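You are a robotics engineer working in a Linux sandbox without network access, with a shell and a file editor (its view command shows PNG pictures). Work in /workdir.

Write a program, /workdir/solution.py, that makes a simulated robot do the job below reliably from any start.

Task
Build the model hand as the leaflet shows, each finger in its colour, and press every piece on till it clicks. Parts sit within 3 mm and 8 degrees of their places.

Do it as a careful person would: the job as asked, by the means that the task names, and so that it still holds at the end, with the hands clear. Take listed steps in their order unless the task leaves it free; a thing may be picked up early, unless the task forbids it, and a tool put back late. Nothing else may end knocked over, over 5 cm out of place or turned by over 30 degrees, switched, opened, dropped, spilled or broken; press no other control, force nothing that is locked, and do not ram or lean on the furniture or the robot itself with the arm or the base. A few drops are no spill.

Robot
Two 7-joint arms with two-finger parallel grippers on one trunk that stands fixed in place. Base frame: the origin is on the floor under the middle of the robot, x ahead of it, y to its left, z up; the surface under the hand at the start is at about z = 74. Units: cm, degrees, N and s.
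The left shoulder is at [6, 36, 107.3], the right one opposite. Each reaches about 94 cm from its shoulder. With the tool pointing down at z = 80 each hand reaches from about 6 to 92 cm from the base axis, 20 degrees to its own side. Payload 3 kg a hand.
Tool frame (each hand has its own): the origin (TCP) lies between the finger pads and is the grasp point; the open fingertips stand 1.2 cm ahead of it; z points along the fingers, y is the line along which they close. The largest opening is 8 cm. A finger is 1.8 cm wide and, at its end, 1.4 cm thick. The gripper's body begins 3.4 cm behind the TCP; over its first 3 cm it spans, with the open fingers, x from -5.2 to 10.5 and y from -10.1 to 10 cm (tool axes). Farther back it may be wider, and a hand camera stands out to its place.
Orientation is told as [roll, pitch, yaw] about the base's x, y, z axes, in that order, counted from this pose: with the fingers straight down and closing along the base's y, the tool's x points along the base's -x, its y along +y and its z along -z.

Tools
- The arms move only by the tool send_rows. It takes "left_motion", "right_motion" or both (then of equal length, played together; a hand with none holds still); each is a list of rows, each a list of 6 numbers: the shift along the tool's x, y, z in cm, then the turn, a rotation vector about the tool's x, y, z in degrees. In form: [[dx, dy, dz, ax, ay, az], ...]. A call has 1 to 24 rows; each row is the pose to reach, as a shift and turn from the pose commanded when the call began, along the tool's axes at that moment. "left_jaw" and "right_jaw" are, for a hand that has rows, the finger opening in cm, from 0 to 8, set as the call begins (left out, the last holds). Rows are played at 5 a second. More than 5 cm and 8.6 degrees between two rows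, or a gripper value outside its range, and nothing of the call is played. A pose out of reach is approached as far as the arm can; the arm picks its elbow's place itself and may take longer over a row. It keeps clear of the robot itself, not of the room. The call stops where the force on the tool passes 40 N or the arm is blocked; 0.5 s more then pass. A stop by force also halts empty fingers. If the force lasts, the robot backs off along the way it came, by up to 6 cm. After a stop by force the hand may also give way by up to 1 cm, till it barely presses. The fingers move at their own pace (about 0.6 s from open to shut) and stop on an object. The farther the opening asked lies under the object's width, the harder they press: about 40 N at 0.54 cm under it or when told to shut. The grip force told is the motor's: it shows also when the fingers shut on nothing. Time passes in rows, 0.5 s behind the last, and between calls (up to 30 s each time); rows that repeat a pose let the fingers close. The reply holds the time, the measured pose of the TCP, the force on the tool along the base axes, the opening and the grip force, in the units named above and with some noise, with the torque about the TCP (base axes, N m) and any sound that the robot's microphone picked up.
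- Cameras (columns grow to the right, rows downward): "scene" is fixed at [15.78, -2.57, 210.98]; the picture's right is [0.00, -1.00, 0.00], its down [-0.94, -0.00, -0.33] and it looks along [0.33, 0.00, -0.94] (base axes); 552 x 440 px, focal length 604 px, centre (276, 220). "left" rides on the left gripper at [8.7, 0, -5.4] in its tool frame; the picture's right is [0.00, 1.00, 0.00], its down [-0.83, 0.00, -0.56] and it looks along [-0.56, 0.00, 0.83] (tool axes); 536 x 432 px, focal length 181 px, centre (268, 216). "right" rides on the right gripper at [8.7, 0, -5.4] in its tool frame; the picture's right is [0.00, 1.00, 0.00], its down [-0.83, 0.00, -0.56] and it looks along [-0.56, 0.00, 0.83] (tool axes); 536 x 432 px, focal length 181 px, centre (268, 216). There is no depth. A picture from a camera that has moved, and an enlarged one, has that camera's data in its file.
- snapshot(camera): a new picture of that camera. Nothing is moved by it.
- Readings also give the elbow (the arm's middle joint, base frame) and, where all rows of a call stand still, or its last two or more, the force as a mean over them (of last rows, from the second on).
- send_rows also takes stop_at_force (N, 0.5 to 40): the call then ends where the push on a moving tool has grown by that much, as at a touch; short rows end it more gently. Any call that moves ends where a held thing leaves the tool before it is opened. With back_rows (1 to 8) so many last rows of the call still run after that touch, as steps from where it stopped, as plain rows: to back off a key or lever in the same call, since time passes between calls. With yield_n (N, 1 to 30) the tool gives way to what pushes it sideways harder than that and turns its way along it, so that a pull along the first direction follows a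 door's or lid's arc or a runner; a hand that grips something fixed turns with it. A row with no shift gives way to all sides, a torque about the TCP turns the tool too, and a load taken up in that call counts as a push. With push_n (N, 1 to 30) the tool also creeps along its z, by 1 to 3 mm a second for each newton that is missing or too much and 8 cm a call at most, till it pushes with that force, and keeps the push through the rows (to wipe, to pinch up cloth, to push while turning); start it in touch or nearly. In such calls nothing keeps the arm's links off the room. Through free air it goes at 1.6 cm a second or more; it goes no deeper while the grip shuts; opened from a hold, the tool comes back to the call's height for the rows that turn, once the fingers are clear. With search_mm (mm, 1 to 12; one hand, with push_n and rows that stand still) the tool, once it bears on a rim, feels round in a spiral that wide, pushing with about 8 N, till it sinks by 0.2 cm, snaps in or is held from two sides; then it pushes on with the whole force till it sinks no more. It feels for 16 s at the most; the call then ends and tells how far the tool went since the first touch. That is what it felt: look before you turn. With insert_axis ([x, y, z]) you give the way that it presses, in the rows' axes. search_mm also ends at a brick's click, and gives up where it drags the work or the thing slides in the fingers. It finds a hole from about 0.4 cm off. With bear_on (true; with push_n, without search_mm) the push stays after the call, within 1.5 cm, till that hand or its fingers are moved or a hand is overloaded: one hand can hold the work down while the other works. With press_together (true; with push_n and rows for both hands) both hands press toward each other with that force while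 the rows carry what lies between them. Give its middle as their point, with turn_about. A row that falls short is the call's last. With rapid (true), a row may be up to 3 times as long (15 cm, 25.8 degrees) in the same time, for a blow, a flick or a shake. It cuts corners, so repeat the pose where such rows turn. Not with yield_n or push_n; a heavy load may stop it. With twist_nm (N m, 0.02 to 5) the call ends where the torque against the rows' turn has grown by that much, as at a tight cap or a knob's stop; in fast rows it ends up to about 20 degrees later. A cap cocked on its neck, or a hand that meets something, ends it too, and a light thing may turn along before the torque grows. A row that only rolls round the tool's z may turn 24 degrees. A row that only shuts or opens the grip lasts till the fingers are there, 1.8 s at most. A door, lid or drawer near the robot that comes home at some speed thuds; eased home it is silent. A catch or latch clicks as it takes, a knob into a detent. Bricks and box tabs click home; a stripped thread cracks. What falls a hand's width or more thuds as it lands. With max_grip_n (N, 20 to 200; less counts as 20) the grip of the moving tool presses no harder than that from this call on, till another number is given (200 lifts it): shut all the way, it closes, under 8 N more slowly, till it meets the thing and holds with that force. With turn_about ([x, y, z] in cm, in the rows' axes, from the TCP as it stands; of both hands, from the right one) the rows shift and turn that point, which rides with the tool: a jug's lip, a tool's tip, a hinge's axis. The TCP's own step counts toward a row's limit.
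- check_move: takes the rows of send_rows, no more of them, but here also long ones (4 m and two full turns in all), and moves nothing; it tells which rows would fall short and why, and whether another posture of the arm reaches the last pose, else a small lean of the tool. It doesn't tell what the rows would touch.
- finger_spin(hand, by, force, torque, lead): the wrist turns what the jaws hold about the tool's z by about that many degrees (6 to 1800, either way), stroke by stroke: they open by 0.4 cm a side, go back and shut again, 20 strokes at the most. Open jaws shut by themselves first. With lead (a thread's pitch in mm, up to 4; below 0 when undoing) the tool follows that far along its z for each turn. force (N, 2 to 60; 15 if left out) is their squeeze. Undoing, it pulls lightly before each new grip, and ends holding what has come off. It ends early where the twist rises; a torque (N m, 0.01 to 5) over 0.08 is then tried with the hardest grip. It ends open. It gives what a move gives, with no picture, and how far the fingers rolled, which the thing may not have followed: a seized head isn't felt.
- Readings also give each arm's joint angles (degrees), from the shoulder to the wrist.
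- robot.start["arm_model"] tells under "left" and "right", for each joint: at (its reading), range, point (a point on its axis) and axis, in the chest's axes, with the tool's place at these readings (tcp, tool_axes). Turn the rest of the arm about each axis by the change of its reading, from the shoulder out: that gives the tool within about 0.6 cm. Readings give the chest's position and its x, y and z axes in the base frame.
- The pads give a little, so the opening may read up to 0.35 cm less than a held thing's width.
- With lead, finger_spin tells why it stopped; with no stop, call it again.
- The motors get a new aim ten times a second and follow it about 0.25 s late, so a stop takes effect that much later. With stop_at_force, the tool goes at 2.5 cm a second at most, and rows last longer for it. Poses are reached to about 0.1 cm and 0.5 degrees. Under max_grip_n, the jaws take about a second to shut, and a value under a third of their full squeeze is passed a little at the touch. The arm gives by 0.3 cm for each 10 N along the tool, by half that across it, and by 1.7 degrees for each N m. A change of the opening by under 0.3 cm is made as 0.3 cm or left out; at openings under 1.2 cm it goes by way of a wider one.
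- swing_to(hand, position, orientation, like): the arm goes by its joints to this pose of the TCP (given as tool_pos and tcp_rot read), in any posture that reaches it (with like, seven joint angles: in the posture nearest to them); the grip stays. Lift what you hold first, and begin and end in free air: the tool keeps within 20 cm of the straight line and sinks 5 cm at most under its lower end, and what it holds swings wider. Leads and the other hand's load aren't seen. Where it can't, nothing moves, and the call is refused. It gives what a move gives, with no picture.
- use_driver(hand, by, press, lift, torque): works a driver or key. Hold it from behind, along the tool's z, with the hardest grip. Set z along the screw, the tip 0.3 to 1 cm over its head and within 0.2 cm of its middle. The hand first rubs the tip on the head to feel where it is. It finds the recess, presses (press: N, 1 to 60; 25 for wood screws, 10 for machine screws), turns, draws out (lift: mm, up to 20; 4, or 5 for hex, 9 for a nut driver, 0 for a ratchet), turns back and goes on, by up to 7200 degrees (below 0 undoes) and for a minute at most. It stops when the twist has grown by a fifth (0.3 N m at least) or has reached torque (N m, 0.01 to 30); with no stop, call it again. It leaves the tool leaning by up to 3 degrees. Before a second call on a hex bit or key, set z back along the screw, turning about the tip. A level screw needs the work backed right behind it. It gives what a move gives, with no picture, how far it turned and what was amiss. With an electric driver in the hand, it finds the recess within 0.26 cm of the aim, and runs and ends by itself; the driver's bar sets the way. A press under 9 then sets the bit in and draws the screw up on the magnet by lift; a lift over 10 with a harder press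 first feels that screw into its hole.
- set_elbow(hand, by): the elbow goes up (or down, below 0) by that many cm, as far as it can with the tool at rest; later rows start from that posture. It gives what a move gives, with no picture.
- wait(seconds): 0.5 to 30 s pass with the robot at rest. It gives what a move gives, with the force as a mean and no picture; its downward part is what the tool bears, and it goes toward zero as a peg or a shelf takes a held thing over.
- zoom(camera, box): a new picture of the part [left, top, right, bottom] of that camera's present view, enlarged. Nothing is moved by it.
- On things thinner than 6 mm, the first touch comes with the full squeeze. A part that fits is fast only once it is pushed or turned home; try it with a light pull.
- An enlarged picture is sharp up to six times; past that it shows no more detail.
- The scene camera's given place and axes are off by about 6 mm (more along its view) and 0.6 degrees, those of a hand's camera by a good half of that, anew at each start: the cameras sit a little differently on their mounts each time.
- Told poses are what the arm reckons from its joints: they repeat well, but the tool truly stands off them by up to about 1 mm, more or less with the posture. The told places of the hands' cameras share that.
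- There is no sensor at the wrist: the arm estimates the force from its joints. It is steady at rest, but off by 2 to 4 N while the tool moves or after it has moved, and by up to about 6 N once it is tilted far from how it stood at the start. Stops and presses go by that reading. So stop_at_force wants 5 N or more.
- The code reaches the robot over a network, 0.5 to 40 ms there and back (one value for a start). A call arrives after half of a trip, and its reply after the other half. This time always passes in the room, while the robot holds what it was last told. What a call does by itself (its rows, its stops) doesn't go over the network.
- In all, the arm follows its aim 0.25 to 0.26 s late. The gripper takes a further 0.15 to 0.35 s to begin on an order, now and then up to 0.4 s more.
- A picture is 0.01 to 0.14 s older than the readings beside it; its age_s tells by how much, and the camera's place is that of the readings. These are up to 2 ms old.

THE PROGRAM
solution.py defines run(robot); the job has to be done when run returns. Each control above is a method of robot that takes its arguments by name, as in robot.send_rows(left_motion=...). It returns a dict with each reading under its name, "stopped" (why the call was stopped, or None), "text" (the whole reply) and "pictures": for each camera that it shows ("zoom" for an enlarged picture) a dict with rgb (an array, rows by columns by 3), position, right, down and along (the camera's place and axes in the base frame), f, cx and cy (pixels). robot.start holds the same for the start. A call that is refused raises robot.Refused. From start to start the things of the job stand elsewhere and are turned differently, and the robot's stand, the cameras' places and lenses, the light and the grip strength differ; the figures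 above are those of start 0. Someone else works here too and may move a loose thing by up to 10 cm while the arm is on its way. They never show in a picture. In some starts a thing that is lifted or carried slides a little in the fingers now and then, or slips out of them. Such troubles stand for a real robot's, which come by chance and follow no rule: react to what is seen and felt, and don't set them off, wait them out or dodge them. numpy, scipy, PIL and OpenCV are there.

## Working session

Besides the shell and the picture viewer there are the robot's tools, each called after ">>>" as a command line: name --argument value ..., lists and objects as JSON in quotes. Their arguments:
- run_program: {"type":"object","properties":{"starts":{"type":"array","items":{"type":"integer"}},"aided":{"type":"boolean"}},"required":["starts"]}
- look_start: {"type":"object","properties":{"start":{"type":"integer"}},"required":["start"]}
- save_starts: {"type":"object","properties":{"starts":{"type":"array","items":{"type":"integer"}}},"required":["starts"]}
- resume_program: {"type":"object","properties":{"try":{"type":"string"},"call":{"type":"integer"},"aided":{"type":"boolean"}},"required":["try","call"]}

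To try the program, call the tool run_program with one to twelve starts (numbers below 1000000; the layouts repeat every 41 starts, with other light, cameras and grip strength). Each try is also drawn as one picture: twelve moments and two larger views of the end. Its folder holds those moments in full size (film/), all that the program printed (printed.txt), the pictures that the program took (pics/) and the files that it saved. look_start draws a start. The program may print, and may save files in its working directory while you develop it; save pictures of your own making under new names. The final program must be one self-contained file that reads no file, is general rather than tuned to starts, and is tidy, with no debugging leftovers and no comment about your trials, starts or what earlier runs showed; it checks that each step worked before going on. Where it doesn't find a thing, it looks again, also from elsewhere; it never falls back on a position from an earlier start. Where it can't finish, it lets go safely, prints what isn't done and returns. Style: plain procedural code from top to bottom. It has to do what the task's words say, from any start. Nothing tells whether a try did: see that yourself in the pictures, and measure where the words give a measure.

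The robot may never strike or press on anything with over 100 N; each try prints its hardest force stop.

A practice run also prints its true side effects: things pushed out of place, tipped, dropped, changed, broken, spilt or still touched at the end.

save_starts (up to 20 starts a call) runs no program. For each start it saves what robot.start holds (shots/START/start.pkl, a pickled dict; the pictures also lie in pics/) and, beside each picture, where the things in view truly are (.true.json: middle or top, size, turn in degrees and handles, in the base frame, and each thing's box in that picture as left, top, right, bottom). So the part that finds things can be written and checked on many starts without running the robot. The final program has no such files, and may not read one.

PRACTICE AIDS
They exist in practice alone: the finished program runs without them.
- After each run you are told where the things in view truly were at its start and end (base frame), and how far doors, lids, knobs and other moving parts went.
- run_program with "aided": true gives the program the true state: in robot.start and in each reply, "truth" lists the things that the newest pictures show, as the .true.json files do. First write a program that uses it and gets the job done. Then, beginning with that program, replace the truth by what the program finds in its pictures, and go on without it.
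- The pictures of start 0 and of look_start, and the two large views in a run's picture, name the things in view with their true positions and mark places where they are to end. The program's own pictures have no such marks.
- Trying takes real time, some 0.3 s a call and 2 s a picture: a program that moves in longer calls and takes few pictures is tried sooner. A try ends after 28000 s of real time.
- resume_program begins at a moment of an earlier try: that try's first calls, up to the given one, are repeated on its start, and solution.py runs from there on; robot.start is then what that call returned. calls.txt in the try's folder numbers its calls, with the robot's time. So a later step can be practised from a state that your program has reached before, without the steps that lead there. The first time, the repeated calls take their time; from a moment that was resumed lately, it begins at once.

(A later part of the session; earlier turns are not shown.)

>>> run_program --starts '[577,632,633,637,638,639,640,641,648,649,650,651]' --aided true

```text
start 577: the program ran to its end; ended at 1439 s after 1031 calls; force stops 0; side effects: none; picture: runs/050_start577/film.png
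truly, at the start (base frame, cm): wrist stand middle [71.6, -4.3, 77.8], turned 162.0 degrees; printed palm middle [75.1, -19.7, 75.8], turned 86.0 degrees; red knuckle joint middle [55.7, 12.1, 75.0], turned 6.0 degrees; red finger tip middle [79.5, 6.8, 74.9], turned -20.0 degrees; orange knuckle joint middle [81.7, 21.0, 74.9], turned 38.0 degrees; orange finger joint middle [56.4, -26.0, 74.9], turned -150.0 degrees; orange finger tip middle [61.9, 33.2, 74.8], turned 99.0 degrees; yellow knuckle joint middle [80.7, -36.7, 74.9], turned 124.0 degrees; yellow finger joint middle [59.5, 23.0, 74.9], turned -70.0 degrees; yellow finger tip middle [52.8, -20.7, 74.8], turned -16.0 degrees; green knuckle joint middle [54.0, -3.5, 74.9], turned 5.0 degrees; green finger joint middle [57.1, 5.6, 74.9], turned -45.0 degrees; green finger tip middle [58.2, -11.9, 74.8], turned -78.0 degrees; blue knuckle joint middle [64.2, -29.3, 75.8], turned -140.0 degrees; blue finger joint middle [74.2, -24.3, 74.8], turned 6.0 degrees; blue finger tip middle [73.2, 15.0, 75.6], turned 20.0 degrees
truly, at the end (base frame, cm): wrist stand middle [45.9, 10.1, 77.8], turned 0.0 degrees; printed palm middle [44.2, 10.1, 85.0], turned 0.0 degrees; red knuckle joint middle [39.1, 10.0, 85.8], turned 149.0 degrees; red finger tip middle [39.1, 10.0, 88.3], turned 61.0 degrees; orange knuckle joint middle [42.5, 10.0, 90.8], turned -59.0 degrees; orange finger joint middle [42.5, 10.0, 93.7], turned 91.0 degrees; orange finger tip middle [42.5, 10.0, 95.6], turned -93.0 degrees; yellow knuckle joint middle [44.8, 10.1, 91.3], turned -100.0 degrees; yellow finger joint middle [44.8, 10.1, 94.6], turned -89.0 degrees; yellow finger tip middle [44.8, 10.1, 96.7], turned -95.0 degrees; green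 knuckle joint middle [47.1, 10.1, 90.8], turned -95.0 degrees; green finger joint middle [47.1, 10.0, 93.9], turned -89.0 degrees; green finger tip middle [47.1, 10.0, 95.8], turned 161.0 degrees; blue knuckle joint middle [49.4, 10.1, 89.8], turned -90.0 degrees; blue finger joint middle [49.4, 10.1, 92.3], turned -129.0 degrees; blue finger tip middle [49.4, 10.1, 93.9], turned -93.0 degrees
palm: the fingers met something on the way down
blue middle: it slipped out of the fingers
green tip: it slipped out of the fingers
The model hand is built.

start 632: the program ran to its end; ended at 1225 s after 939 calls; force stops 0; side effects: none; picture: runs/050_start632/film.png
truly, at the start (base frame, cm): wrist stand middle [55.3, -7.3, 77.8], turned -3.0 degrees; printed palm middle [71.1, -7.2, 75.2], turned 105.0 degrees; red knuckle joint middle [61.3, 33.8, 75.0], turned -145.0 degrees; red finger tip middle [66.6, 36.5, 74.9], turned 9.0 degrees; orange knuckle joint middle [73.2, 3.7, 74.9], turned -76.0 degrees; orange finger joint middle [59.1, -32.8, 74.9], turned -103.0 degrees; orange finger tip middle [52.6, 11.4, 74.8], turned 65.0 degrees; yellow knuckle joint middle [63.3, -23.6, 74.9], turned 128.0 degrees; yellow finger joint middle [50.6, 5.1, 74.9], turned 162.0 degrees; yellow finger tip middle [68.2, -39.3, 74.8], turned 116.0 degrees; green knuckle joint middle [47.9, -24.3, 75.8], turned 30.0 degrees; green finger joint middle [72.5, 27.7, 74.9], turned 28.0 degrees; green finger tip middle [43.6, 10.4, 74.8], turned -3.0 degrees; blue knuckle joint middle [80.1, -33.7, 74.9], turned 107.0 degrees; blue finger joint middle [65.3, -16.2, 74.8], turned 47.0 degrees; blue finger tip middle [48.6, 12.1, 74.7], turned 177.0 degrees
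truly, at the end (base frame, cm): wrist stand middle [47.9, -10.0, 77.8], turned 0.0 degrees; printed palm middle [46.2, -10.0, 85.0], turned 0.0 degrees; red knuckle joint middle [41.1, -10.1, 85.8], turned 94.0 degrees; red finger tip middle [41.1, -10.1, 88.3], turned 24.0 degrees; orange knuckle joint middle [44.5, -10.0, 90.8], turned -64.0 degrees; orange finger joint middle [44.5, -10.0, 93.7], turned 42.0 degrees; orange finger tip middle [44.5, -10.0, 95.6], turned 101.0 degrees; yellow knuckle joint middle [46.8, -10.0, 91.3], turned -89.0 degrees; yellow finger joint middle [46.8, -10.0, 94.6], turned -85.0 degrees; yellow finger tip middle [46.8, -10.0, 96.7], turned -89.0 degrees; green knuckle joint middle [49.1, -10.0, 90.8], turned -86.0 degrees; green finger joint middle [49.1, -10.0, 93.9], turned 169.0 degrees; green finger tip middle [49.1, -10.0, 95.8], turned -76.0 degrees; blue knuckle joint middle [51.4, -10.0, 89.8], turned -89.0 degrees; blue finger joint middle [51.4, -10.0, 92.3], turned -83.0 degrees; blue finger tip middle [51.4, -10.0, 93.9], turned -90.0 degrees
red tip: it slipped out of the fingers
green middle: it slipped out of the fingers
green middle: it slipped out of the fingers
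green middle: it slipped out of the fingers
The model hand is built.

start 633: the program ran to its end; ended at 1061 s after 753 calls; force stops 0; side effects: none; picture: runs/050_start633/film.png
truly, at the start (base frame, cm): wrist stand middle [56.6, -16.4, 77.8], turned 156.0 degrees; printed palm middle [81.5, -28.3, 79.3], turned -90.0 degrees; red knuckle joint middle [60.1, 22.5, 75.0], turned 34.0 degrees; red finger tip middle [77.7, 20.1, 75.8], turned 24.0 degrees; orange knuckle joint middle [52.9, 25.7, 74.9], turned -171.0 degrees; orange finger joint middle [84.7, -38.1, 74.9], turned 29.0 degrees; orange finger tip middle [76.2, 4.5, 75.0], turned 68.0 degrees; yellow knuckle joint middle [50.8, -35.8, 74.9], turned -104.0 degrees; yellow finger joint middle [83.4, 6.9, 74.9], turned 124.0 degrees; yellow finger tip middle [74.8, -20.2, 74.8], turned 89.0 degrees; green knuckle joint middle [78.3, -12.3, 74.9], turned -59.0 degrees; green finger joint middle [64.1, 29.4, 74.9], turned -94.0 degrees; green finger tip middle [76.0, -4.3, 74.8], turned -159.0 degrees; blue knuckle joint middle [77.5, -38.2, 74.9], turned -27.0 degrees; blue finger joint middle [82.2, -19.1, 74.8], turned 99.0 degrees; blue finger tip middle [59.6, 13.4, 74.7], turned -20.0 degrees
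truly, at the end (base frame, cm): wrist stand middle [48.0, -0.1, 77.8], turned -1.0 degrees; printed palm middle [46.3, -0.1, 85.0], turned -1.0 degrees; red knuckle joint middle [41.2, 0.0, 85.8], turned 97.0 degrees; red finger tip middle [41.2, 0.0, 88.3], turned 56.0 degrees; orange knuckle joint middle [44.5, -0.1, 90.8], turned -63.0 degrees; orange finger joint middle [44.5, -0.1, 93.7], turned -89.0 degrees; orange finger tip middle [44.5, -0.1, 95.6], turned 57.0 degrees; yellow knuckle joint middle [46.8, -0.1, 91.3], turned -93.0 degrees; yellow finger joint middle [46.8, -0.1, 94.6], turned -88.0 degrees; yellow finger tip middle [46.8, -0.1, 96.7], turned -88.0 degrees; green knuckle joint middle [49.1, -0.1, 90.8], turned -88.0 degrees; green finger joint middle [49.2, -0.2, 93.9], turned -87.0 degrees; green finger tip middle [49.2, -0.2, 95.8], turned -93.0 degrees; blue knuckle joint middle [51.4, -0.2, 89.8], turned -88.0 degrees; blue finger joint middle [51.5, -0.2, 92.3], turned -88.0 degrees; blue finger tip middle [51.5, -0.2, 93.9], turned -92.0 degrees
The model hand is built.

start 637: the program ran to its end; ended at 1236 s after 933 calls; force stops 0; side effects: none; picture: runs/050_start637/film.png
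truly, at the start (base frame, cm): wrist stand middle [68.2, -10.8, 77.8], turned -93.0 degrees; printed palm middle [84.9, -22.9, 78.7], turned -5.0 degrees; red knuckle joint middle [57.9, -14.0, 75.0], turned -88.0 degrees; red finger tip middle [76.3, 26.5, 74.9], turned 55.0 degrees; orange knuckle joint middle [57.2, 7.2, 74.9], turned 43.0 degrees; orange finger joint middle [60.7, -31.1, 75.8], turned 30.0 degrees; orange finger tip middle [79.6, 2.6, 74.8], turned 106.0 degrees; yellow knuckle joint middle [71.2, -37.7, 74.9], turned 120.0 degrees; yellow finger joint middle [81.9, -5.7, 74.9], turned -3.0 degrees; yellow finger tip middle [73.8, -24.0, 74.8], turned -33.0 degrees; green knuckle joint middle [58.4, -46.0, 75.0], turned -88.0 degrees; green finger joint middle [63.5, 29.2, 74.9], turned 128.0 degrees; green finger tip middle [79.2, 19.0, 74.8], turned -2.0 degrees; blue knuckle joint middle [79.2, -42.2, 74.9], turned -53.0 degrees; blue finger joint middle [77.5, -18.0, 74.8], turned -121.0 degrees; blue finger tip middle [78.6, 8.5, 74.7], turned 87.0 degrees
truly, at the end (base frame, cm): wrist stand middle [48.1, -2.2, 77.8], turned 0.0 degrees; printed palm middle [46.4, -2.1, 85.0], turned 0.0 degrees; red knuckle joint middle [41.3, -2.1, 85.8], turned 85.0 degrees; red finger tip middle [41.3, -2.2, 88.3], turned 88.0 degrees; orange knuckle joint middle [44.6, -2.1, 90.8], turned -67.0 degrees; orange finger joint middle [44.6, -2.1, 93.7], turned -56.0 degrees; orange finger tip middle [44.6, -2.1, 95.6], turned 100.0 degrees; yellow knuckle joint middle [46.9, -2.2, 91.3], turned -92.0 degrees; yellow finger joint middle [46.9, -2.2, 94.6], turned -122.0 degrees; yellow finger tip middle [46.9, -2.2, 96.7], turned -91.0 degrees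; green knuckle joint middle [49.2, -2.2, 90.8], turned -24.0 degrees; green finger joint middle [49.3, -2.2, 93.9], turned -91.0 degrees; green finger tip middle [49.3, -2.2, 95.8], turned -89.0 degrees; blue knuckle joint middle [51.5, -2.2, 89.8], turned -93.0 degrees; blue finger joint middle [51.5, -2.2, 92.3], turned -95.0 degrees; blue finger tip middle [51.6, -2.2, 93.9], turned -93.0 degrees
orange knuckle: it is not where it was seen
orange middle: it is not where it was seen
The model hand is built.

start 638: the program ran to its end; ended at 985 s after 788 calls; force stops 0; side effects: model red0 is still touched; picture: runs/050_start638/film.png
truly, at the start (base frame, cm): wrist stand middle [54.1, -4.7, 77.8], turned 19.0 degrees; printed palm middle [72.6, -14.3, 75.2], turned 163.0 degrees; red knuckle joint middle [69.6, 0.4, 75.0], turned -28.0 degrees; red finger tip middle [55.0, 13.8, 74.9], turned -5.0 degrees; orange knuckle joint middle [71.1, 30.9, 74.9], turned -89.0 degrees; orange finger joint middle [70.0, -31.1, 74.9], turned -95.0 degrees; orange finger tip middle [48.6, 6.8, 74.8], turned 166.0 degrees; yellow knuckle joint middle [88.2, -22.4, 74.9], turned -139.0 degrees; yellow finger joint middle [56.2, 28.8, 74.9], turned -169.0 degrees; yellow finger tip middle [75.7, -40.0, 74.8], turned 42.0 degrees; green knuckle joint middle [56.7, -41.4, 75.2], turned -34.0 degrees; green finger joint middle [77.1, 21.9, 74.9], turned -31.0 degrees; green finger tip middle [49.8, 36.1, 74.8], turned -43.0 degrees; blue knuckle joint middle [52.9, -26.7, 74.9], turned -113.0 degrees; blue finger joint middle [49.9, -18.5, 74.8], turned -174.0 degrees; blue finger tip middle [48.5, 11.2, 74.7], turned 85.0 degrees
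truly, at the end (base frame, cm): wrist stand middle [48.1, -6.0, 77.8], turned 0.0 degrees; printed palm middle [46.4, -6.0, 85.0], turned -1.0 degrees; red knuckle joint middle [54.0, -33.8, 106.8], turned 21.0 degrees; red finger tip middle [55.0, 13.8, 74.9], turned -5.0 degrees; orange knuckle joint middle [71.1, 30.9, 74.9], turned -89.0 degrees; orange finger joint middle [70.0, -31.1, 74.9], turned -95.0 degrees; orange finger tip middle [48.6, 6.8, 74.8], turned 166.0 degrees; yellow knuckle joint middle [88.2, -22.4, 74.9], turned -139.0 degrees; yellow finger joint middle [56.2, 28.8, 74.9], turned -169.0 degrees; yellow finger tip middle [75.7, -40.0, 74.8], turned 42.0 degrees; green knuckle joint middle [56.7, -41.4, 75.2], turned -34.0 degrees; green finger joint middle [77.1, 21.9, 74.9], turned -31.0 degrees; green finger tip middle [49.8, 36.1, 74.8], turned -43.0 degrees; blue knuckle joint middle [52.9, -26.7, 74.9], turned -113.0 degrees; blue finger joint middle [49.9, -18.5, 74.8], turned -174.0 degrees; blue finger tip middle [48.5, 11.2, 74.7], turned 85.0 degrees
red knuckle: it is not where it was seen
red knuckle: it is not where it was seen
red knuckle: it is not where it was seen
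red knuckle: it is not where it was seen
red knuckle: it is not where it was seen
red knuckle: there is no free spot to lay it on
red knuckle: there is no free spot to lay it on
right hand: there is no free spot to lay it on
Not done: red knuckle, red tip, orange knuckle, yellow knuckle, green knuckle, blue knuckle, orange middle, yellow middle, green middle, blue middle, orange tip, yellow tip, green tip, blue tip, last check

start 639: the program ran to its end; ended at 1139 s after 833 calls; force stops 0; side effects: none; picture: runs/050_start639/film.png
truly, at the start (base frame, cm): wrist stand middle [59.4, 10.1, 77.8], turned 178.0 degrees; printed palm middle [65.8, -5.9, 75.7], turned -94.0 degrees; red knuckle joint middle [57.7, 27.6, 75.9], turned 60.0 degrees; red finger tip middle [73.1, 15.1, 74.9], turned 179.0 degrees; orange knuckle joint middle [76.4, 20.8, 74.9], turned 105.0 degrees; orange finger joint middle [55.3, -4.1, 74.9], turned -8.0 degrees; orange finger tip middle [51.9, -2.8, 74.8], turned 167.0 degrees; yellow knuckle joint middle [86.7, -17.0, 74.9], turned -33.0 degrees; yellow finger joint middle [49.3, 8.3, 74.9], turned 137.0 degrees; yellow finger tip middle [73.9, 2.4, 74.8], turned -89.0 degrees; green knuckle joint middle [51.3, -19.0, 74.9], turned -179.0 degrees; green finger joint middle [74.4, 6.9, 74.9], turned 9.0 degrees; green finger tip middle [50.4, 29.7, 75.7], turned -42.0 degrees; blue knuckle joint middle [57.5, -29.1, 74.9], turned -85.0 degrees; blue finger joint middle [72.7, -22.2, 74.8], turned 96.0 degrees; blue finger tip middle [66.3, 27.8, 74.7], turned -24.0 degrees
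truly, at the end (base frame, cm): wrist stand middle [43.0, -9.8, 77.8], turned 0.0 degrees; printed palm middle [41.3, -9.8, 85.0], turned 0.0 degrees; red knuckle joint middle [36.2, -9.8, 85.8], turned 109.0 degrees; red finger tip middle [36.2, -9.8, 88.3], turned 104.0 degrees; orange knuckle joint middle [39.6, -9.8, 90.8], turned -73.0 degrees; orange finger joint middle [39.6, -9.9, 93.7], turned 118.0 degrees; orange finger tip middle [39.6, -9.9, 95.6], turned -93.0 degrees; yellow knuckle joint middle [41.9, -9.9, 91.3], turned -88.0 degrees; yellow finger joint middle [41.9, -9.9, 94.6], turned 34.0 degrees; yellow finger tip middle [42.0, -9.9, 96.7], turned -80.0 degrees; green knuckle joint middle [44.2, -9.9, 90.8], turned -93.0 degrees; green finger joint middle [44.3, -9.9, 93.9], turned -82.0 degrees; green finger tip middle [44.3, -9.9, 95.8], turned -80.0 degrees; blue knuckle joint middle [46.5, -9.9, 89.8], turned -53.0 degrees; blue finger joint middle [46.6, -9.9, 92.3], turned -92.0 degrees; blue finger tip middle [46.6, -9.9, 93.9], turned -121.0 degrees
yellow middle: it slipped out of the fingers
The model hand is built.

start 640: the program ran to its end; ended at 945 s after 686 calls; force stops 0; side effects: none; picture: runs/050_start640/film.png
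truly, at the start (base frame, cm): wrist stand middle [52.6, -11.6, 77.8], turned -105.0 degrees; printed palm middle [69.0, -15.4, 75.2], turned 38.0 degrees; red knuckle joint middle [74.1, 26.2, 75.0], turned 112.0 degrees; red finger tip middle [49.0, 12.5, 74.9], turned 97.0 degrees; orange knuckle joint middle [46.7, 1.8, 74.9], turned 95.0 degrees; orange finger joint middle [55.7, -34.8, 74.9], turned 31.0 degrees; orange finger tip middle [55.9, 29.4, 74.8], turned 127.0 degrees; yellow knuckle joint middle [76.7, -3.0, 74.9], turned 61.0 degrees; yellow finger joint middle [74.7, 19.0, 74.9], turned -167.0 degrees; green knuckle joint middle [64.2, -29.0, 75.8], turned 96.0 degrees; green finger joint middle [72.2, 10.8, 74.9], turned 122.0 degrees; green finger tip middle [52.7, 21.8, 74.8], turned -38.0 degrees; blue knuckle joint middle [62.9, -34.9, 75.8], turned 140.0 degrees; blue finger joint middle [83.3, -34.0, 74.8], turned -92.0 degrees; blue finger tip middle [66.0, 13.1, 75.6], turned 159.0 degrees; dowel board middle [62.2, 9.2, 74.8], turned -86.0 degrees
truly, at the end (base frame, cm): wrist stand middle [48.2, -10.2, 77.8], turned 0.0 degrees; printed palm middle [46.5, -10.2, 85.0], turned 0.0 degrees; red knuckle joint middle [41.4, -10.2, 85.8], turned 93.0 degrees; red finger tip middle [41.4, -10.2, 88.3], turned 55.0 degrees; orange knuckle joint middle [44.7, -10.2, 90.8], turned -68.0 degrees; orange finger joint middle [44.7, -10.2, 93.7], turned -51.0 degrees; orange finger tip middle [44.7, -10.2, 95.6], turned 88.0 degrees; yellow knuckle joint middle [47.0, -10.2, 91.3], turned -93.0 degrees; yellow finger joint middle [47.0, -10.2, 94.6], turned -94.0 degrees; yellow finger tip middle [47.0, -10.2, 96.7], turned -91.0 degrees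; green knuckle joint middle [49.3, -10.2, 90.8], turned -56.0 degrees; green finger joint middle [49.3, -10.3, 93.9], turned -80.0 degrees; green finger tip middle [49.4, -10.3, 95.8], turned -85.0 degrees; blue knuckle joint middle [51.6, -10.2, 89.8], turned -91.0 degrees; blue finger joint middle [51.6, -10.3, 92.3], turned -86.0 degrees; blue finger tip middle [51.7, -10.3, 93.9], turned -82.0 degrees
The model hand is built.

start 641: the program ran to its end; ended at 564 s after 435 calls; force stops 0; side effects: model green1 is still touched; picture: runs/050_start641/film.png
truly, at the start (base frame, cm): wrist stand middle [45.2, 13.7, 77.8], turned -96.0 degrees; printed palm middle [78.5, -33.2, 75.2], turned -107.0 degrees; red knuckle joint middle [77.6, 7.5, 75.0], turned 158.0 degrees; red finger tip middle [71.5, 36.5, 74.9], turned -131.0 degrees; orange knuckle joint middle [76.6, 23.6, 74.9], turned -28.0 degrees; orange finger joint middle [69.7, 3.2, 74.9], turned 106.0 degrees; orange finger tip middle [73.3, 33.2, 74.8], turned 54.0 degrees; yellow knuckle joint middle [40.8, -25.8, 74.9], turned -25.0 degrees; yellow finger joint middle [52.9, -4.1, 74.9], turned 134.0 degrees; yellow finger tip middle [66.5, -18.0, 75.7], turned -12.0 degrees; green knuckle joint middle [65.9, -36.9, 74.9], turned -176.0 degrees; green finger joint middle [51.5, 31.5, 74.9], turned -74.0 degrees; green finger tip middle [57.6, 13.8, 75.7], turned -164.0 degrees; blue knuckle joint middle [50.2, -14.8, 74.9], turned -122.0 degrees; blue finger joint middle [54.4, -11.4, 74.8], turned -114.0 degrees; blue finger tip middle [73.6, 16.0, 74.7], turned 19.0 degrees
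truly, at the end (base frame, cm): wrist stand middle [43.0, 10.1, 77.8], turned 0.0 degrees; printed palm middle [41.3, 10.1, 85.0], turned 0.0 degrees; red knuckle joint middle [36.2, 10.1, 85.8], turned 72.0 degrees; red finger tip middle [36.2, 10.1, 88.3], turned 100.0 degrees; orange knuckle joint middle [39.6, 10.0, 90.8], turned -65.0 degrees; orange finger joint middle [39.6, 10.0, 93.7], turned 139.0 degrees; orange finger tip middle [73.3, 33.2, 74.8], turned 54.0 degrees; yellow knuckle joint middle [41.8, 10.1, 91.3], turned -107.0 degrees; yellow finger joint middle [41.8, 10.1, 94.6], turned -105.0 degrees; yellow finger tip middle [66.5, -18.0, 75.7], turned -12.0 degrees; green knuckle joint middle [44.2, 10.1, 90.8], turned -100.0 degrees; green finger joint middle [53.9, 33.8, 106.3], turned -19.0 degrees; green finger tip middle [57.6, 13.8, 75.7], turned -164.0 degrees; blue knuckle joint middle [46.5, 10.0, 89.8], turned -94.0 degrees; blue finger joint middle [54.4, -11.4, 74.8], turned -114.0 degrees; blue finger tip middle [73.6, 16.0, 74.7], turned 19.0 degrees
green middle: it found no way there; nothing moved
green middle: it found no way there; nothing moved
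green middle: it found no way there; nothing moved
green middle: it found no way there; nothing moved
green middle: it found no way there; nothing moved
green middle: it found no way there; nothing moved
green middle: it found no way there; nothing moved
left hand: it found no way there; nothing moved
Not done: green middle, blue middle, orange tip, yellow tip, green tip, blue tip, last check

start 648: the program ran to its end; ended at 1041 s after 765 calls; force stops 0; side effects: none; picture: runs/050_start648/film.png
truly, at the start (base frame, cm): wrist stand middle [55.5, -8.3, 77.8], turned 3.0 degrees; printed palm middle [79.7, -34.9, 75.2], turned 96.0 degrees; red knuckle joint middle [80.3, 0.9, 75.0], turned 82.0 degrees; red finger tip middle [77.2, 0.4, 74.9], turned 7.0 degrees; orange knuckle joint middle [62.0, 10.1, 74.9], turned 109.0 degrees; orange finger joint middle [72.8, -6.0, 74.9], turned -147.0 degrees; orange finger tip middle [70.9, 25.7, 75.7], turned 172.0 degrees; yellow knuckle joint middle [59.7, -20.6, 75.8], turned 21.0 degrees; yellow finger joint middle [63.8, 13.1, 74.9], turned -108.0 degrees; yellow finger tip middle [50.1, -20.6, 74.8], turned -10.0 degrees; green knuckle joint middle [67.7, -38.3, 74.9], turned -56.0 degrees; green finger joint middle [80.4, 34.5, 74.9], turned -117.0 degrees; green finger tip middle [50.9, 24.5, 74.8], turned -54.0 degrees; blue knuckle joint middle [83.3, -8.6, 74.9], turned 102.0 degrees; blue finger joint middle [55.3, 1.7, 74.8], turned 28.0 degrees; blue finger tip middle [55.5, 34.3, 74.7], turned -50.0 degrees
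truly, at the end (base frame, cm): wrist stand middle [48.1, -8.0, 77.8], turned 0.0 degrees; printed palm middle [46.4, -8.0, 85.0], turned 0.0 degrees; red knuckle joint middle [41.3, -8.0, 85.8], turned 91.0 degrees; red finger tip middle [41.3, -8.0, 88.3], turned 22.0 degrees; orange knuckle joint middle [44.7, -8.0, 90.8], turned -85.0 degrees; orange finger joint middle [44.7, -8.1, 93.7], turned -87.0 degrees; orange finger tip middle [44.7, -8.1, 95.6], turned -88.0 degrees; yellow knuckle joint middle [47.0, -8.0, 91.3], turned -89.0 degrees; yellow finger joint middle [47.0, -8.0, 94.6], turned -85.0 degrees; yellow finger tip middle [47.0, -8.0, 96.7], turned -89.0 degrees; green knuckle joint middle [49.3, -8.0, 90.8], turned -93.0 degrees; green finger joint middle [49.3, -8.0, 93.9], turned -89.0 degrees; green finger tip middle [49.3, -8.0, 95.8], turned -92.0 degrees; blue knuckle joint middle [51.6, -8.0, 89.8], turned -85.0 degrees; blue finger joint middle [51.6, -8.0, 92.3], turned -82.0 degrees; blue finger tip middle [51.6, -8.0, 93.9], turned -92.0 degrees
yellow knuckle: it doesn't click home
The model hand is built.

start 649: the program ran to its end; ended at 1092 s after 773 calls; force stops 0; side effects: none; picture: runs/050_start649/film.png
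truly, at the start (base frame, cm): wrist stand middle [74.3, -12.0, 77.8], turned 102.0 degrees; printed palm middle [62.1, -10.4, 75.2], turned 94.0 degrees; red knuckle joint middle [69.1, 34.4, 75.1], turned 66.0 degrees; red finger tip middle [80.0, 19.7, 74.9], turned -39.0 degrees; orange knuckle joint middle [56.9, 1.1, 74.9], turned -166.0 degrees; orange finger joint middle [66.5, -23.0, 74.9], turned -160.0 degrees; orange finger tip middle [49.0, 13.8, 74.8], turned 168.0 degrees; yellow knuckle joint middle [62.9, 2.9, 74.9], turned -73.0 degrees; yellow finger joint middle [76.0, 2.8, 74.9], turned 116.0 degrees; yellow finger tip middle [55.7, -35.6, 74.8], turned -60.0 degrees; green knuckle joint middle [77.4, -40.5, 75.0], turned -19.0 degrees; green finger joint middle [83.5, -18.1, 74.9], turned 33.0 degrees; green finger tip middle [55.3, 11.2, 74.8], turned 83.0 degrees; blue knuckle joint middle [73.8, -30.9, 74.9], turned -138.0 degrees; blue finger joint middle [83.8, -39.2, 74.8], turned 162.0 degrees; blue finger tip middle [62.0, 24.0, 74.7], turned -39.0 degrees
truly, at the end (base frame, cm): wrist stand middle [47.9, -9.9, 77.8], turned -1.0 degrees; printed palm middle [46.2, -9.9, 85.0], turned 0.0 degrees; red knuckle joint middle [41.1, -9.9, 85.8], turned 97.0 degrees; red finger tip middle [41.2, -9.9, 88.3], turned 90.0 degrees; orange knuckle joint middle [44.5, -9.9, 90.8], turned -79.0 degrees; orange finger joint middle [44.5, -9.9, 93.7], turned -77.0 degrees; orange finger tip middle [44.5, -9.9, 95.6], turned 89.0 degrees; yellow knuckle joint middle [46.8, -9.9, 91.3], turned -82.0 degrees; yellow finger joint middle [46.8, -9.9, 94.6], turned -84.0 degrees; yellow finger tip middle [46.8, -9.9, 96.7], turned -83.0 degrees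; green knuckle joint middle [49.1, -10.0, 90.8], turned -162.0 degrees; green finger joint middle [49.1, -10.0, 93.9], turned -88.0 degrees; green finger tip middle [49.1, -10.0, 95.8], turned -93.0 degrees; blue knuckle joint middle [51.4, -10.0, 89.8], turned -54.0 degrees; blue finger joint middle [51.4, -10.0, 92.3], turned -90.0 degrees; blue finger tip middle [51.4, -10.0, 93.9], turned 90.0 degrees
The model hand is built.

start 650: the program ran to its end; ended at 930 s after 673 calls; force stops 0; side effects: none; picture: runs/050_start650/film.png
truly, at the start (base frame, cm): wrist stand middle [63.3, 1.4, 77.8], turned -172.0 degrees; printed palm middle [81.6, -31.8, 75.2], turned 39.0 degrees; red knuckle joint middle [57.0, 15.0, 75.0], turned 64.0 degrees; red finger tip middle [79.0, 29.1, 74.9], turned -132.0 degrees; orange knuckle joint middle [49.1, 30.1, 74.9], turned 130.0 degrees; orange finger joint middle [65.1, -30.3, 74.9], turned 138.0 degrees; orange finger tip middle [50.1, 23.5, 74.8], turned 167.0 degrees; yellow knuckle joint middle [78.9, 2.4, 74.9], turned -76.0 degrees; yellow finger joint middle [68.4, 46.1, 74.9], turned 150.0 degrees; yellow finger tip middle [79.6, -4.3, 74.8], turned -107.0 degrees; green knuckle joint middle [49.3, -10.8, 74.9], turned 91.0 degrees; green finger joint middle [58.5, 21.4, 74.9], turned -164.0 degrees; green finger tip middle [81.2, 20.3, 74.8], turned 62.0 degrees; blue knuckle joint middle [75.1, -15.6, 74.9], turned 163.0 degrees; blue finger joint middle [75.0, -2.0, 74.8], turned -110.0 degrees; blue finger tip middle [71.4, 34.8, 75.6], turned -93.0 degrees
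truly, at the end (base frame, cm): wrist stand middle [47.9, 2.0, 77.8], turned 0.0 degrees; printed palm middle [46.2, 2.0, 85.0], turned 0.0 degrees; red knuckle joint middle [41.1, 2.0, 85.8], turned 91.0 degrees; red finger tip middle [41.1, 1.9, 88.3], turned 62.0 degrees; orange knuckle joint middle [44.5, 2.0, 90.8], turned -86.0 degrees; orange finger joint middle [44.5, 1.9, 93.7], turned -86.0 degrees; orange finger tip middle [44.5, 1.9, 95.6], turned -93.0 degrees; yellow knuckle joint middle [46.8, 2.0, 91.3], turned -88.0 degrees; yellow finger joint middle [46.8, 2.0, 94.6], turned -92.0 degrees; yellow finger tip middle [46.7, 2.0, 96.7], turned -88.0 degrees; green knuckle joint middle [49.1, 2.0, 90.8], turned -88.0 degrees; green finger joint middle [49.1, 2.0, 93.9], turned -87.0 degrees; green finger tip middle [49.1, 2.0, 95.8], turned -89.0 degrees; blue knuckle joint middle [51.4, 2.0, 89.8], turned -97.0 degrees; blue finger joint middle [51.4, 2.0, 92.3], turned -86.0 degrees; blue finger tip middle [51.3, 2.0, 93.9], turned -84.0 degrees
The model hand is built.

start 651: the program ran to its end; ended at 1176 s after 804 calls; force stops 0; side effects: none; picture: runs/050_start651/film.png
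truly, at the start (base frame, cm): wrist stand middle [52.8, -14.5, 77.8], turned 83.0 degrees; printed palm middle [92.3, -21.2, 78.7], turned 83.0 degrees; red knuckle joint middle [55.6, 17.9, 75.1], turned -170.0 degrees; red finger tip middle [68.4, -18.0, 74.9], turned -101.0 degrees; orange knuckle joint middle [55.8, 30.9, 74.9], turned 161.0 degrees; orange finger joint middle [64.3, 0.3, 74.9], turned 42.0 degrees; orange finger tip middle [52.7, 17.0, 74.8], turned -9.0 degrees; yellow knuckle joint middle [70.4, -49.0, 74.9], turned 179.0 degrees; yellow finger joint middle [74.2, -14.6, 74.9], turned 156.0 degrees; yellow finger tip middle [41.7, -23.5, 74.8], turned -103.0 degrees; green knuckle joint middle [81.5, -17.6, 74.9], turned 118.0 degrees; green finger joint middle [66.1, 4.6, 75.8], turned 40.0 degrees; green finger tip middle [46.3, 3.9, 74.8], turned 2.0 degrees; blue knuckle joint middle [58.8, -41.6, 75.9], turned -81.0 degrees; blue finger joint middle [54.6, 4.0, 74.8], turned 95.0 degrees; blue finger tip middle [46.4, 17.9, 74.7], turned 151.0 degrees
truly, at the end (base frame, cm): wrist stand middle [47.9, -10.0, 77.8], turned 0.0 degrees; printed palm middle [46.2, -10.0, 85.0], turned 0.0 degrees; red knuckle joint middle [41.2, -10.0, 85.8], turned -12.0 degrees; red finger tip middle [41.2, -10.0, 88.3], turned 55.0 degrees; orange knuckle joint middle [44.5, -10.0, 90.8], turned -64.0 degrees; orange finger joint middle [44.5, -10.0, 93.7], turned -83.0 degrees; orange finger tip middle [44.5, -10.0, 95.6], turned -88.0 degrees; yellow knuckle joint middle [46.8, -10.0, 91.3], turned -88.0 degrees; yellow finger joint middle [46.8, -10.0, 94.6], turned -89.0 degrees; yellow finger tip middle [46.8, -10.0, 96.7], turned -95.0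 degrees; green knuckle joint middle [49.1, -10.0, 90.8], turned -90.0 degrees; green finger joint middle [49.1, -10.0, 93.9], turned -83.0 degrees; green finger tip middle [49.1, -10.0, 95.8], turned -21.0 degrees; blue knuckle joint middle [51.4, -10.0, 89.8], turned -87.0 degrees; blue finger joint middle [51.4, -10.0, 92.3], turned -81.0 degrees; blue finger tip middle [51.4, -10.0, 93.9], turned -93.0 degrees
green tip: it slipped out of the fingers
The model hand is built.
```

```bash
cd /workdir; cat tmp/sum.sh tmp/lg.sh; grep -a -v " send \| route \|share\|surveyed" runs/050_start638/log.txt | awk '$1>130' | cut -c1-230 | head -120
```

```text
#!/bin/bash
# sum.sh run : what was out of the ordinary
f=/workdir/runs/$1/log.txt
bash /workdir/tmp/lg.sh $1 0 9999 ${2:-170} | awk '/TROUBLE|REFUSED|check_move|no swing| drag | tight |passed its limit/{print;next} $4=="lowered"&&($5!=0||$6!=0){print;next} $4=="pressed"&&/False/{print;next} $4=="sight"&&$5<0.4{print;next} $4=="swing"&&$6<1{print;next} $4=="grip"{q=($5=="palm")?$6:$7; if(q<0.6)print; next} $4=="inspected"{q=($5=="palm"||$5=="stand")?$6:$7; if(q<0.6)print;next} $4=="picked"{if(c>330)print p; next} $4=="plan"{p=$0; c=($5=="palm"||$5=="stand")?$6:$7}'
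tail -1 $f | cut -c1-40
#!/bin/bash
# lg.sh run [from call] [to call] [width] : the log without plain sends and good routes
awk -v a=${2:-0} -v b=${3:-99999} '$1>=a && $1<=b' /workdir/runs/$1/log.txt | grep -v -E ' send [a-z]+ [0-9]+ \{[^p]*\} .*\(\)$' | grep -v 'room 2 z [0-9]* [0-9]* ok' | grep -v -E ' share |stop_at_force.* \(\)$' | sed -E 's/ +/ /g; s/\[ /[/g; s/ ?stopped in row ([0-9]+) \([a-z]+ hand\): the force on the tool changed.*/ touch\1/; s/; the commanded pose.*//' | cut -c1-${4:-250}
132 t181 r331 STEP 15
132 t181 r331 plan (red knuckle) 147.98 (right (62 20) 3.59)
142 t191 r348 inspected (red knuckle) 1.00 [0.2  4.27] ((rk [69.41  0.23 75.07] -28 90 err [-0.19 -0.17  0.07] -28.00 89))
142 t191 r348 plan (red knuckle) 206.74 (left (62 -45) 3.60)
142 t191 r349 detour right 1.50
142 t191 r349 swing right 1.50 [ 54. -34. 107.] ([  5  10   0 135   0  35 -73] [   5   10    0  135    0   35 -107] [   7   10   -2  135    1   35 -107])
144 t198 r356 swung [  5  10   0 135   0  35 -73] [  5  10   0 135   0  35 -73] ()
145 t199 r360 swung [   5   10    0  135    0   35 -107] [   1   10    4  135   -1   35 -106] ()
146 t200 r360 swung [   7   10   -2  135    1   35 -107] [   5   10    0  135    0   35 -107] ()
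155 t213 r378 inspected (red knuckle) 1.00 [0.3  1.75] ((rk [69.68  0.35 75.07] -28 90 err [ 0.08 -0.05  0.07] -28.00 89))
155 t213 r378 plan (red knuckle) 177.78 (right (62 20) 3.60)
164 t225 r395 inspected (red knuckle) 1.00 [0.27 6.79] ((rk [69.43  0.27 75.07] -28 90 err [-0.17 -0.13  0.07] -28.00 89))
164 t225 r395 plan (red knuckle) 206.74 (left (62 -45) 3.57)
173 t238 r410 inspected (red knuckle) 1.00 [0.27 7.98] ((rk [69.68  0.35 75.07] -28 90 err [ 0.08 -0.05  0.07] -28.00 89))
173 t238 r410 plan (red knuckle) 176.10 (right (62 20) 3.60)
182 t250 r424 inspected (red knuckle) 1.00 [ 0.28 29.27] ((rk [69.42  0.27 75.07] -28 90 err [-0.18 -0.13  0.07] -28.00 89))
182 t250 r425 plan (red knuckle) 206.75 (left (62 -45) 3.58)
191 t263 r440 inspected (red knuckle) 1.00 [ 0.29 30.37] ((rk [69.7   0.36 75.07] -28 90 err [ 0.1  -0.04  0.07] -28.00 89))
191 t263 r441 plan (red knuckle) 174.69 (right (62 20) 3.60)
200 t276 r454 inspected (red knuckle) 1.00 [ 0.3  20.79] ((rk [69.42  0.26 75.07] -28 90 err [-0.18 -0.14  0.07] -28.00 89))
200 t276 r455 plan (red knuckle) 206.74 (left (62 -45) 3.60)
209 t288 r470 inspected (red knuckle) 1.00 [ 0.28 21.07] ((rk [69.69  0.35 75.07] -28 90 err [ 0.09 -0.05  0.07] -28.00 89))
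209 t288 r471 plan (red knuckle) 176.30 (right (62 20) 3.60)
218 t301 r484 inspected (red knuckle) 1.00 [ 0.27 12.97] ((rk [69.42  0.3  75.07] -28 90 err [-0.18 -0.1   0.07] -28.00 89))
218 t301 r485 plan (red knuckle) 206.75 (left (62 -45) 3.58)
227 t313 r499 inspected (red knuckle) 1.00 [ 0.28 10.73] ((rk [69.69  0.38 75.07] -28 90 err [ 0.09 -0.02  0.07] -28.00 89))
227 t313 r499 plan (red knuckle) 177.10 (right (62 20) 3.60)
236 t326 r512 inspected (red knuckle) 1.00 [0.29 6.9 ] ((rk [69.42  0.28 75.07] -28 90 err [-0.18 -0.12  0.07] -28.00 89))
236 t326 r512 plan (red knuckle) 206.75 (left (62 -45) 3.59)
245 t338 r526 inspected (red knuckle) 1.00 [0.26 9.74] ((rk [69.67  0.36 75.07] -28 90 err [ 0.07 -0.04  0.07] -28.00 89))
245 t338 r526 TROUBLE (red knuckle) it is not where it was seen
245 t338 r526 fetch:1682 < add_part:1887 < do_step:1947
268 t360 r576 plan (red knuckle) 168.94 (right (62 20) 3.60)
274 t373 r590 inspected (red knuckle) 1.00 [ 0.24 22.54] ((rk [69.41  0.28 75.07] -28 90 err [-0.19 -0.12  0.07] -28.00 89))
274 t373 r591 plan (red knuckle) 213.32 (left (62 -24) 3.60)
283 t385 r603 inspected (red knuckle) 1.00 [ 0.27 22.7 ] ((rk [69.67  0.36 75.07] -28 90 err [ 0.07 -0.04  0.07] -28.00 89))
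283 t385 r604 plan (red knuckle) 174.57 (right (62 20) 3.60)
292 t397 r619 inspected (red knuckle) 1.00 [ 0.26 14.24] ((rk [69.42  0.29 75.07] -28 90 err [-0.18 -0.11  0.07] -28.00 89))
292 t397 r619 plan (red knuckle) 213.32 (left (62 -24) 3.58)
301 t409 r634 inspected (red knuckle) 1.00 [ 0.25 14.1 ] ((rk [69.65  0.36 75.07] -28 90 err [ 0.05 -0.04  0.07] -28.00 89))
301 t409 r634 plan (red knuckle) 177.81 (right (62 20) 3.60)
310 t421 r648 inspected (red knuckle) 1.00 [0.24 1.96] ((rk [69.43  0.28 75.07] -28 90 err [-0.17 -0.12  0.07] -28.00 89))
310 t421 r649 plan (red knuckle) 213.32 (left (62 -24) 3.60)
319 t433 r662 inspected (red knuckle) 1.00 [0.24 4.26] ((rk [69.66  0.35 75.07] -28 90 err [ 0.06 -0.05  0.07] -28.00 89))
319 t433 r663 plan (red knuckle) 179.47 (right (62 20) 3.59)
328 t445 r677 inspected (red knuckle) 1.00 [0.25 4.8 ] ((rk [69.42  0.28 75.07] -28 90 err [-0.18 -0.12  0.07] -28.00 89))
328 t445 r677 plan (red knuckle) 213.33 (left (62 -24) 3.60)
337 t457 r692 inspected (red knuckle) 1.00 [0.26 4.04] ((rk [69.66  0.36 75.07] -28 90 err [ 0.06 -0.04  0.07] -28.00 89))
337 t457 r692 plan (red knuckle) 177.93 (right (62 20) 3.59)
346 t469 r707 inspected (red knuckle) 1.00 [0.27 2.96] ((rk [69.41  0.28 75.07] -28 90 err [-0.19 -0.12  0.07] -28.00 89))
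346 t469 r707 plan (red knuckle) 213.33 (left (62 -24) 3.60)
355 t481 r720 inspected (red knuckle) 1.00 [0.28 2.59] ((rk [69.68  0.35 75.07] -28 90 err [ 0.08 -0.05  0.07] -28.00 89))
355 t481 r721 plan (red knuckle) 174.01 (right (62 20) 3.59)
364 t494 r736 inspected (red knuckle) 1.00 [0.27 4.92] ((rk [69.43  0.29 75.07] -28 90 err [-0.17 -0.11  0.07] -28.00 89))
364 t494 r736 plan (red knuckle) 213.29 (left (62 -24) 3.60)
373 t506 r751 inspected (red knuckle) 1.00 [0.27 4.99] ((rk [69.68  0.36 75.07] -28 90 err [ 0.08 -0.04  0.07] -28.00 89))
373 t506 r751 TROUBLE (red knuckle) it is not where it was seen
373 t506 r751 fetch:1682 < add_part:1887 < do_step:1947
396 t526 r798 plan (red knuckle) 207.15 (right (62 20) 3.60)
402 t540 r813 inspected (red knuckle) 1.00 [0.2  5.46] ((rk [69.42  0.3  75.07] -28 90 err [-0.18 -0.1   0.07] -28.00 89))
402 t540 r813 plan (red knuckle) 221.34 (left (-118 0) 3.58)
410 t548 r827 inspected (red knuckle) 1.00 [0.3  5.81] ((rk [69.69  0.38 75.07] -28 90 err [ 0.09 -0.02  0.07] -28.00 89))
410 t548 r827 plan (red knuckle) 207.23 (right (62 20) 3.60)
418 t557 r837 inspected (red knuckle) 1.00 [0.29 4.41] ((rk [69.42  0.31 75.07] -28 90 err [-0.18 -0.09  0.07] -28.00 89))
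418 t557 r838 plan (red knuckle) 221.38 (left (-118 0) 3.60)
426 t566 r849 inspected (red knuckle) 1.00 [0.29 6.26] ((rk [69.68  0.4  75.07] -28 90 err [ 0.08 -0.    0.07] -28.00 89))
426 t566 r849 plan (red knuckle) 211.44 (right (62 20) 3.59)
434 t574 r859 inspected (red knuckle) 1.00 [0.28 8.59] ((rk [69.42  0.31 75.07] -28 90 err [-0.18 -0.09  0.07] -28.00 89))
434 t574 r860 plan (red knuckle) 221.33 (left (-118 0) 3.59)
442 t582 r870 inspected (red knuckle) 1.00 [0.29 8.24] ((rk [69.7   0.38 75.07] -28 90 err [ 0.1  -0.02  0.07] -28.00 89))
442 t582 r871 plan (red knuckle) 205.49 (right (62 20) 3.59)
450 t591 r880 inspected (red knuckle) 1.00 [0.28 5.77] ((rk [69.43  0.3  75.07] -28 90 err [-0.17 -0.1   0.07] -28.00 89))
450 t591 r881 plan (red knuckle) 221.32 (left (-118 0) 3.60)
458 t600 r892 inspected (red knuckle) 1.00 [0.27 6.18] ((rk [69.67  0.42 75.07] -28 90 err [0.07 0.02 0.07] -28.00 89))
458 t600 r893 plan (red knuckle) 210.04 (right (62 20) 3.59)
466 t608 r903 inspected (red knuckle) 1.00 [0.29 6.63] ((rk [69.41  0.3  75.07] -28 90 err [-0.19 -0.1   0.07] -28.00 89))
466 t608 r904 plan (red knuckle) 221.36 (left (-118 0) 3.60)
475 t619 r913 inspected (red knuckle) 1.00 [0.29 5.66] ((rk [69.68  0.41 75.07] -28 90 err [0.08 0.01 0.07] -28.00 89))
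475 t619 r914 plan (red knuckle) 207.75 (right (62 20) 3.59)
483 t627 r923 inspected (red knuckle) 1.00 [0.29 5.94] ((rk [69.41  0.31 75.07] -28 90 err [-0.19 -0.09  0.07] -28.00 89))
483 t627 r923 plan (red knuckle) 221.34 (left (-118 0) 3.60)
492 t636 r932 inspected (red knuckle) 1.00 [0.27 4.22] ((rk [69.67  0.38 75.07] -28 90 err [ 0.07 -0.02  0.07] -28.00 89))
492 t636 r932 TROUBLE (red knuckle) it is not where it was seen
492 t636 r932 fetch:1682 < add_part:1887 < do_step:1947
503 t643 r946 detour left 1.50
503 t643 r946 swing left 1.50 [ 54.  34. 107.] ([   5   10    0  135    0   35 -143] [   5   10    0  135    0   35 -107] [   7   10   -2  135    1   35 -107])
505 t648 r950 swung [   5   10    0  135    0   35 -143] [   4   10    1  135    0   35 -143] ()
506 t650 r951 swung [   5   10    0  135    0   35 -107] [   7   10   -2  135    1   35 -107] ()
507 t650 r951 swung [   7   10   -2  135    1   35 -107] [   7   10   -2  135    1   35 -107] ()
518 t658 r974 plan (red knuckle) 186.20 (right (62 20) 3.59)
525 t673 r988 inspected (red knuckle) 1.00 [0.2  3.44] ((rk [69.42  0.29 75.07] -28 90 err [-0.18 -0.11  0.07] -28.00 89))
525 t673 r989 plan (red knuckle) 221.44 (left (62 0) 3.60)
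533 t684 r999 inspected (red knuckle) 1.00 [0.27 4.17] ((rk [69.68  0.33 75.07] -28 90 err [ 0.08 -0.07  0.07] -28.00 89))
533 t684 r1000 plan (red knuckle) 215.40 (right (62 20) 3.59)
541 t694 r1009 inspected (red knuckle) 1.00 [0.28 3.64] ((rk [69.41  0.3  75.07] -28 90 err [-0.19 -0.1   0.07] -28.00 89))
541 t694 r1010 plan (red knuckle) 221.38 (left (62 0) 3.60)
550 t706 r1020 inspected (red knuckle) 1.00 [0.27 4.81] ((rk [69.67  0.33 75.07] -28 90 err [ 0.07 -0.07  0.07] -28.00 89))
550 t706 r1021 plan (red knuckle) 217.20 (right (62 20) 3.59)
558 t716 r1034 inspected (red knuckle) 1.00 [ 0.26 24.65] ((rk [69.43  0.31 75.07] -28 90 err [-0.17 -0.09  0.07] -28.00 89))
558 t716 r1035 plan (red knuckle) 221.41 (left (62 0) 3.60)
566 t727 r1046 inspected (red knuckle) 1.00 [ 0.26 24.18] ((rk [69.67  0.34 75.07] -28 90 err [ 0.07 -0.06  0.07] -28.00 89))
566 t727 r1046 plan (red knuckle) 218.37 (right (62 20) 3.59)
574 t737 r1056 inspected (red knuckle) 1.00 [0.26 4.16] ((rk [69.42  0.3  75.07] -28 90 err [-0.18 -0.1   0.07] -28.00 89))
574 t737 r1056 plan (red knuckle) 221.34 (left (62 0) 3.60)
582 t748 r1066 inspected (red knuckle) 1.00 [0.25 3.53] ((rk [69.67  0.33 75.07] -28 90 err [ 0.07 -0.07  0.07] -28.00 89))
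582 t748 r1067 plan (red knuckle) 219.91 (right (62 20) 3.59)
590 t758 r1078 inspected (red knuckle) 1.00 [ 0.25 37.28] ((rk [69.43  0.32 75.07] -28 90 err [-0.17 -0.08  0.07] -28.00 89))
590 t758 r1078 plan (red knuckle) 221.43 (left (62 0) 3.59)
599 t770 r1089 inspected (red knuckle) 1.00 [ 0.26 36.96] ((rk [69.68  0.34 75.07] -28 90 err [ 0.08 -0.06  0.07] -28.00 89))
599 t770 r1089 plan (red knuckle) 217.56 (right (62 20) 3.59)
607 t780 r1101 inspected (red knuckle) 1.00 [0.26 3.08] ((rk [69.43  0.29 75.07] -28 90 err [-0.17 -0.11  0.07] -28.00 89))
607 t780 r1101 plan (red knuckle) 221.41 (left (62 0) 3.60)
617 t793 r1116 inspected (red knuckle) 1.00 [0.24 3.83] ((rk [69.66  0.34 75.07] -28 90 err [ 0.06 -0.06  0.07] -28.00 89))
617 t793 r1116 TROUBLE (red knuckle) it is not where it was seen
617 t793 r1116 fetch:1682 < add_part:1887 < do_step:1947
643 t816 r1163 plan (red knuckle) 179.05 (right (62 20) 3.59)
649 t830 r1176 inspected (red knuckle) 1.00 [0.22 2.67] ((rk [69.42  0.32 75.07] -28 90 err [-0.18 -0.08  0.07] -28.00 89))
649 t830 r1176 plan (red knuckle) 230.89 (left (-118 20) 3.60)
659 t842 r1191 inspected (red knuckle) 1.00 [0.31 2.11] ((rk [69.7   0.43 75.07] -28 90 err [0.1  0.03 0.07] -28.00 89))
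659 t842 r1192 plan (red knuckle) 182.04 (right (62 20) 3.60)
```

```bash
cd /workdir; awk '$1>=415' runs/050_start641/log.txt | cut -c1-260 | head -50
```

```text
415 t549 r919 detour left 1.50
415 t549 r919 swing left 1.50 [63.58  2.4  75.65] ([  5  10   0 135   0  35 -46] [  5  10   0 135   0  35  74] [ 23  10 -17 135   5  35  70])
416 t551 r921 send left 2 {} [51.55 31.42 81.63] off [0. 0.] 1.67 [  26   21  -28  138 -116   -2  -46] ()
417 t551 r921 REFUSED swing_to it found no way there; nothing moved
417 t551 r921 TROUBLE (green middle) it found no way there; nothing moved
417 t551 r921 _answer:53 < call:67 < go:2033 < swing:1331 < travel:1349 < put_down:1697 < set_aside:1719 < do_step:1938
417 t551 r921 aside (green middle) ([63.58  2.4  75.65] (79 -24))
417 t551 r921 route left roll -116 room -0.30 z 123 1 ()
417 t551 r922 route left roll 244 room 0.60 z 123 1 ()
418 t551 r923 detour left 1.50
418 t551 r923 swing left 1.50 [63.58  2.4  75.65] ([  5  10   0 135   0  35 -46] [  5  10   0 135   0  35  74] [ 23  10 -17 135   5  35  70])
419 t553 r924 send left 2 {} [51.55 31.42 81.63] off [0. 0.] 1.67 [  26   21  -28  138 -116   -2  -46] ()
420 t553 r924 REFUSED swing_to it found no way there; nothing moved
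420 t553 r924 TROUBLE (green middle) it found no way there; nothing moved
420 t553 r924 _answer:53 < call:67 < go:2033 < swing:1331 < travel:1349 < put_down:1697 < set_aside:1719 < do_step:1938
420 t553 r924 aside (green middle) ([63.58  2.4  75.65] (79 -24))
420 t553 r924 route left roll -116 room -0.30 z 123 1 ()
420 t553 r925 route left roll 244 room 0.60 z 123 1 ()
421 t553 r926 detour left 1.50
421 t553 r926 swing left 1.50 [63.58  2.4  75.65] ([  5  10   0 135   0  35 -46] [  5  10   0 135   0  35  74] [ 23  10 -17 135   5  35  70])
422 t554 r928 send left 2 {} [51.55 31.42 81.63] off [0. 0.] 1.67 [  26   21  -28  138 -116   -2  -46] ()
423 t554 r928 REFUSED swing_to it found no way there; nothing moved
423 t554 r928 TROUBLE (green middle) it found no way there; nothing moved
423 t554 r928 _answer:53 < call:67 < go:2033 < swing:1331 < travel:1349 < put_down:1697 < set_aside:1719 < do_step:1938
423 t554 r928 aside (green middle) ([63.58  2.4  75.65] (79 -24))
423 t554 r928 route left roll -116 room -0.30 z 123 1 ()
423 t554 r929 route left roll 244 room 0.60 z 123 1 ()
424 t554 r930 detour left 1.50
424 t554 r930 swing left 1.50 [63.58  2.4  75.65] ([  5  10   0 135   0  35 -46] [  5  10   0 135   0  35  74] [ 23  10 -17 135   5  35  70])
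425 t556 r931 send left 2 {} [51.55 31.42 81.63] off [0. 0.] 1.67 [  26   21  -28  138 -116   -2  -46] ()
426 t556 r931 REFUSED swing_to it found no way there; nothing moved
426 t556 r931 TROUBLE (green middle) it found no way there; nothing moved
426 t556 r931 _answer:53 < call:67 < go:2033 < swing:1331 < travel:1349 < put_down:1697 < set_aside:1719 < do_step:1938
426 t556 r932 aside (green middle) ([63.58  2.4  75.65] (79 -24))
426 t556 r932 route left roll -116 room -0.30 z 123 1 ()
426 t556 r932 route left roll 244 room 0.60 z 123 1 ()
427 t556 r933 detour left 1.50
427 t556 r933 swing left 1.50 [63.58  2.4  75.65] ([  5  10   0 135   0  35 -46] [  5  10   0 135   0  35  74] [ 23  10 -17 135   5  35  70])
428 t558 r935 send left 2 {} [51.55 31.42 81.63] off [0. 0.] 1.67 [  26   21  -28  138 -116   -2  -46] ()
429 t558 r935 REFUSED swing_to it found no way there; nothing moved
429 t558 r935 TROUBLE (green middle) it found no way there; nothing moved
429 t558 r935 _answer:53 < call:67 < go:2033 < swing:1331 < travel:1349 < put_down:1697 < set_aside:1719 < do_step:1938
429 t558 r935 aside (green middle) ([63.58  2.4  75.65] (79 -24))
429 t558 r935 route left roll -116 room -0.30 z 123 1 ()
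429 t558 r936 route left roll 244 room 0.60 z 123 1 ()
430 t558 r937 detour left 1.50
430 t558 r937 swing left 1.50 [63.58  2.4  75.65] ([  5  10   0 135   0  35 -46] [  5  10   0 135   0  35  74] [ 23  10 -17 135   5  35  70])
431 t560 r938 send left 2 {} [51.55 31.42 81.63] off [0. 0.] 1.67 [  26   21  -28  138 -116   -2  -46] ()
432 t560 r938 REFUSED swing_to it found no way there; nothing moved
432 t560 r938 route left roll 54 room 2 z 84 1 ok
```

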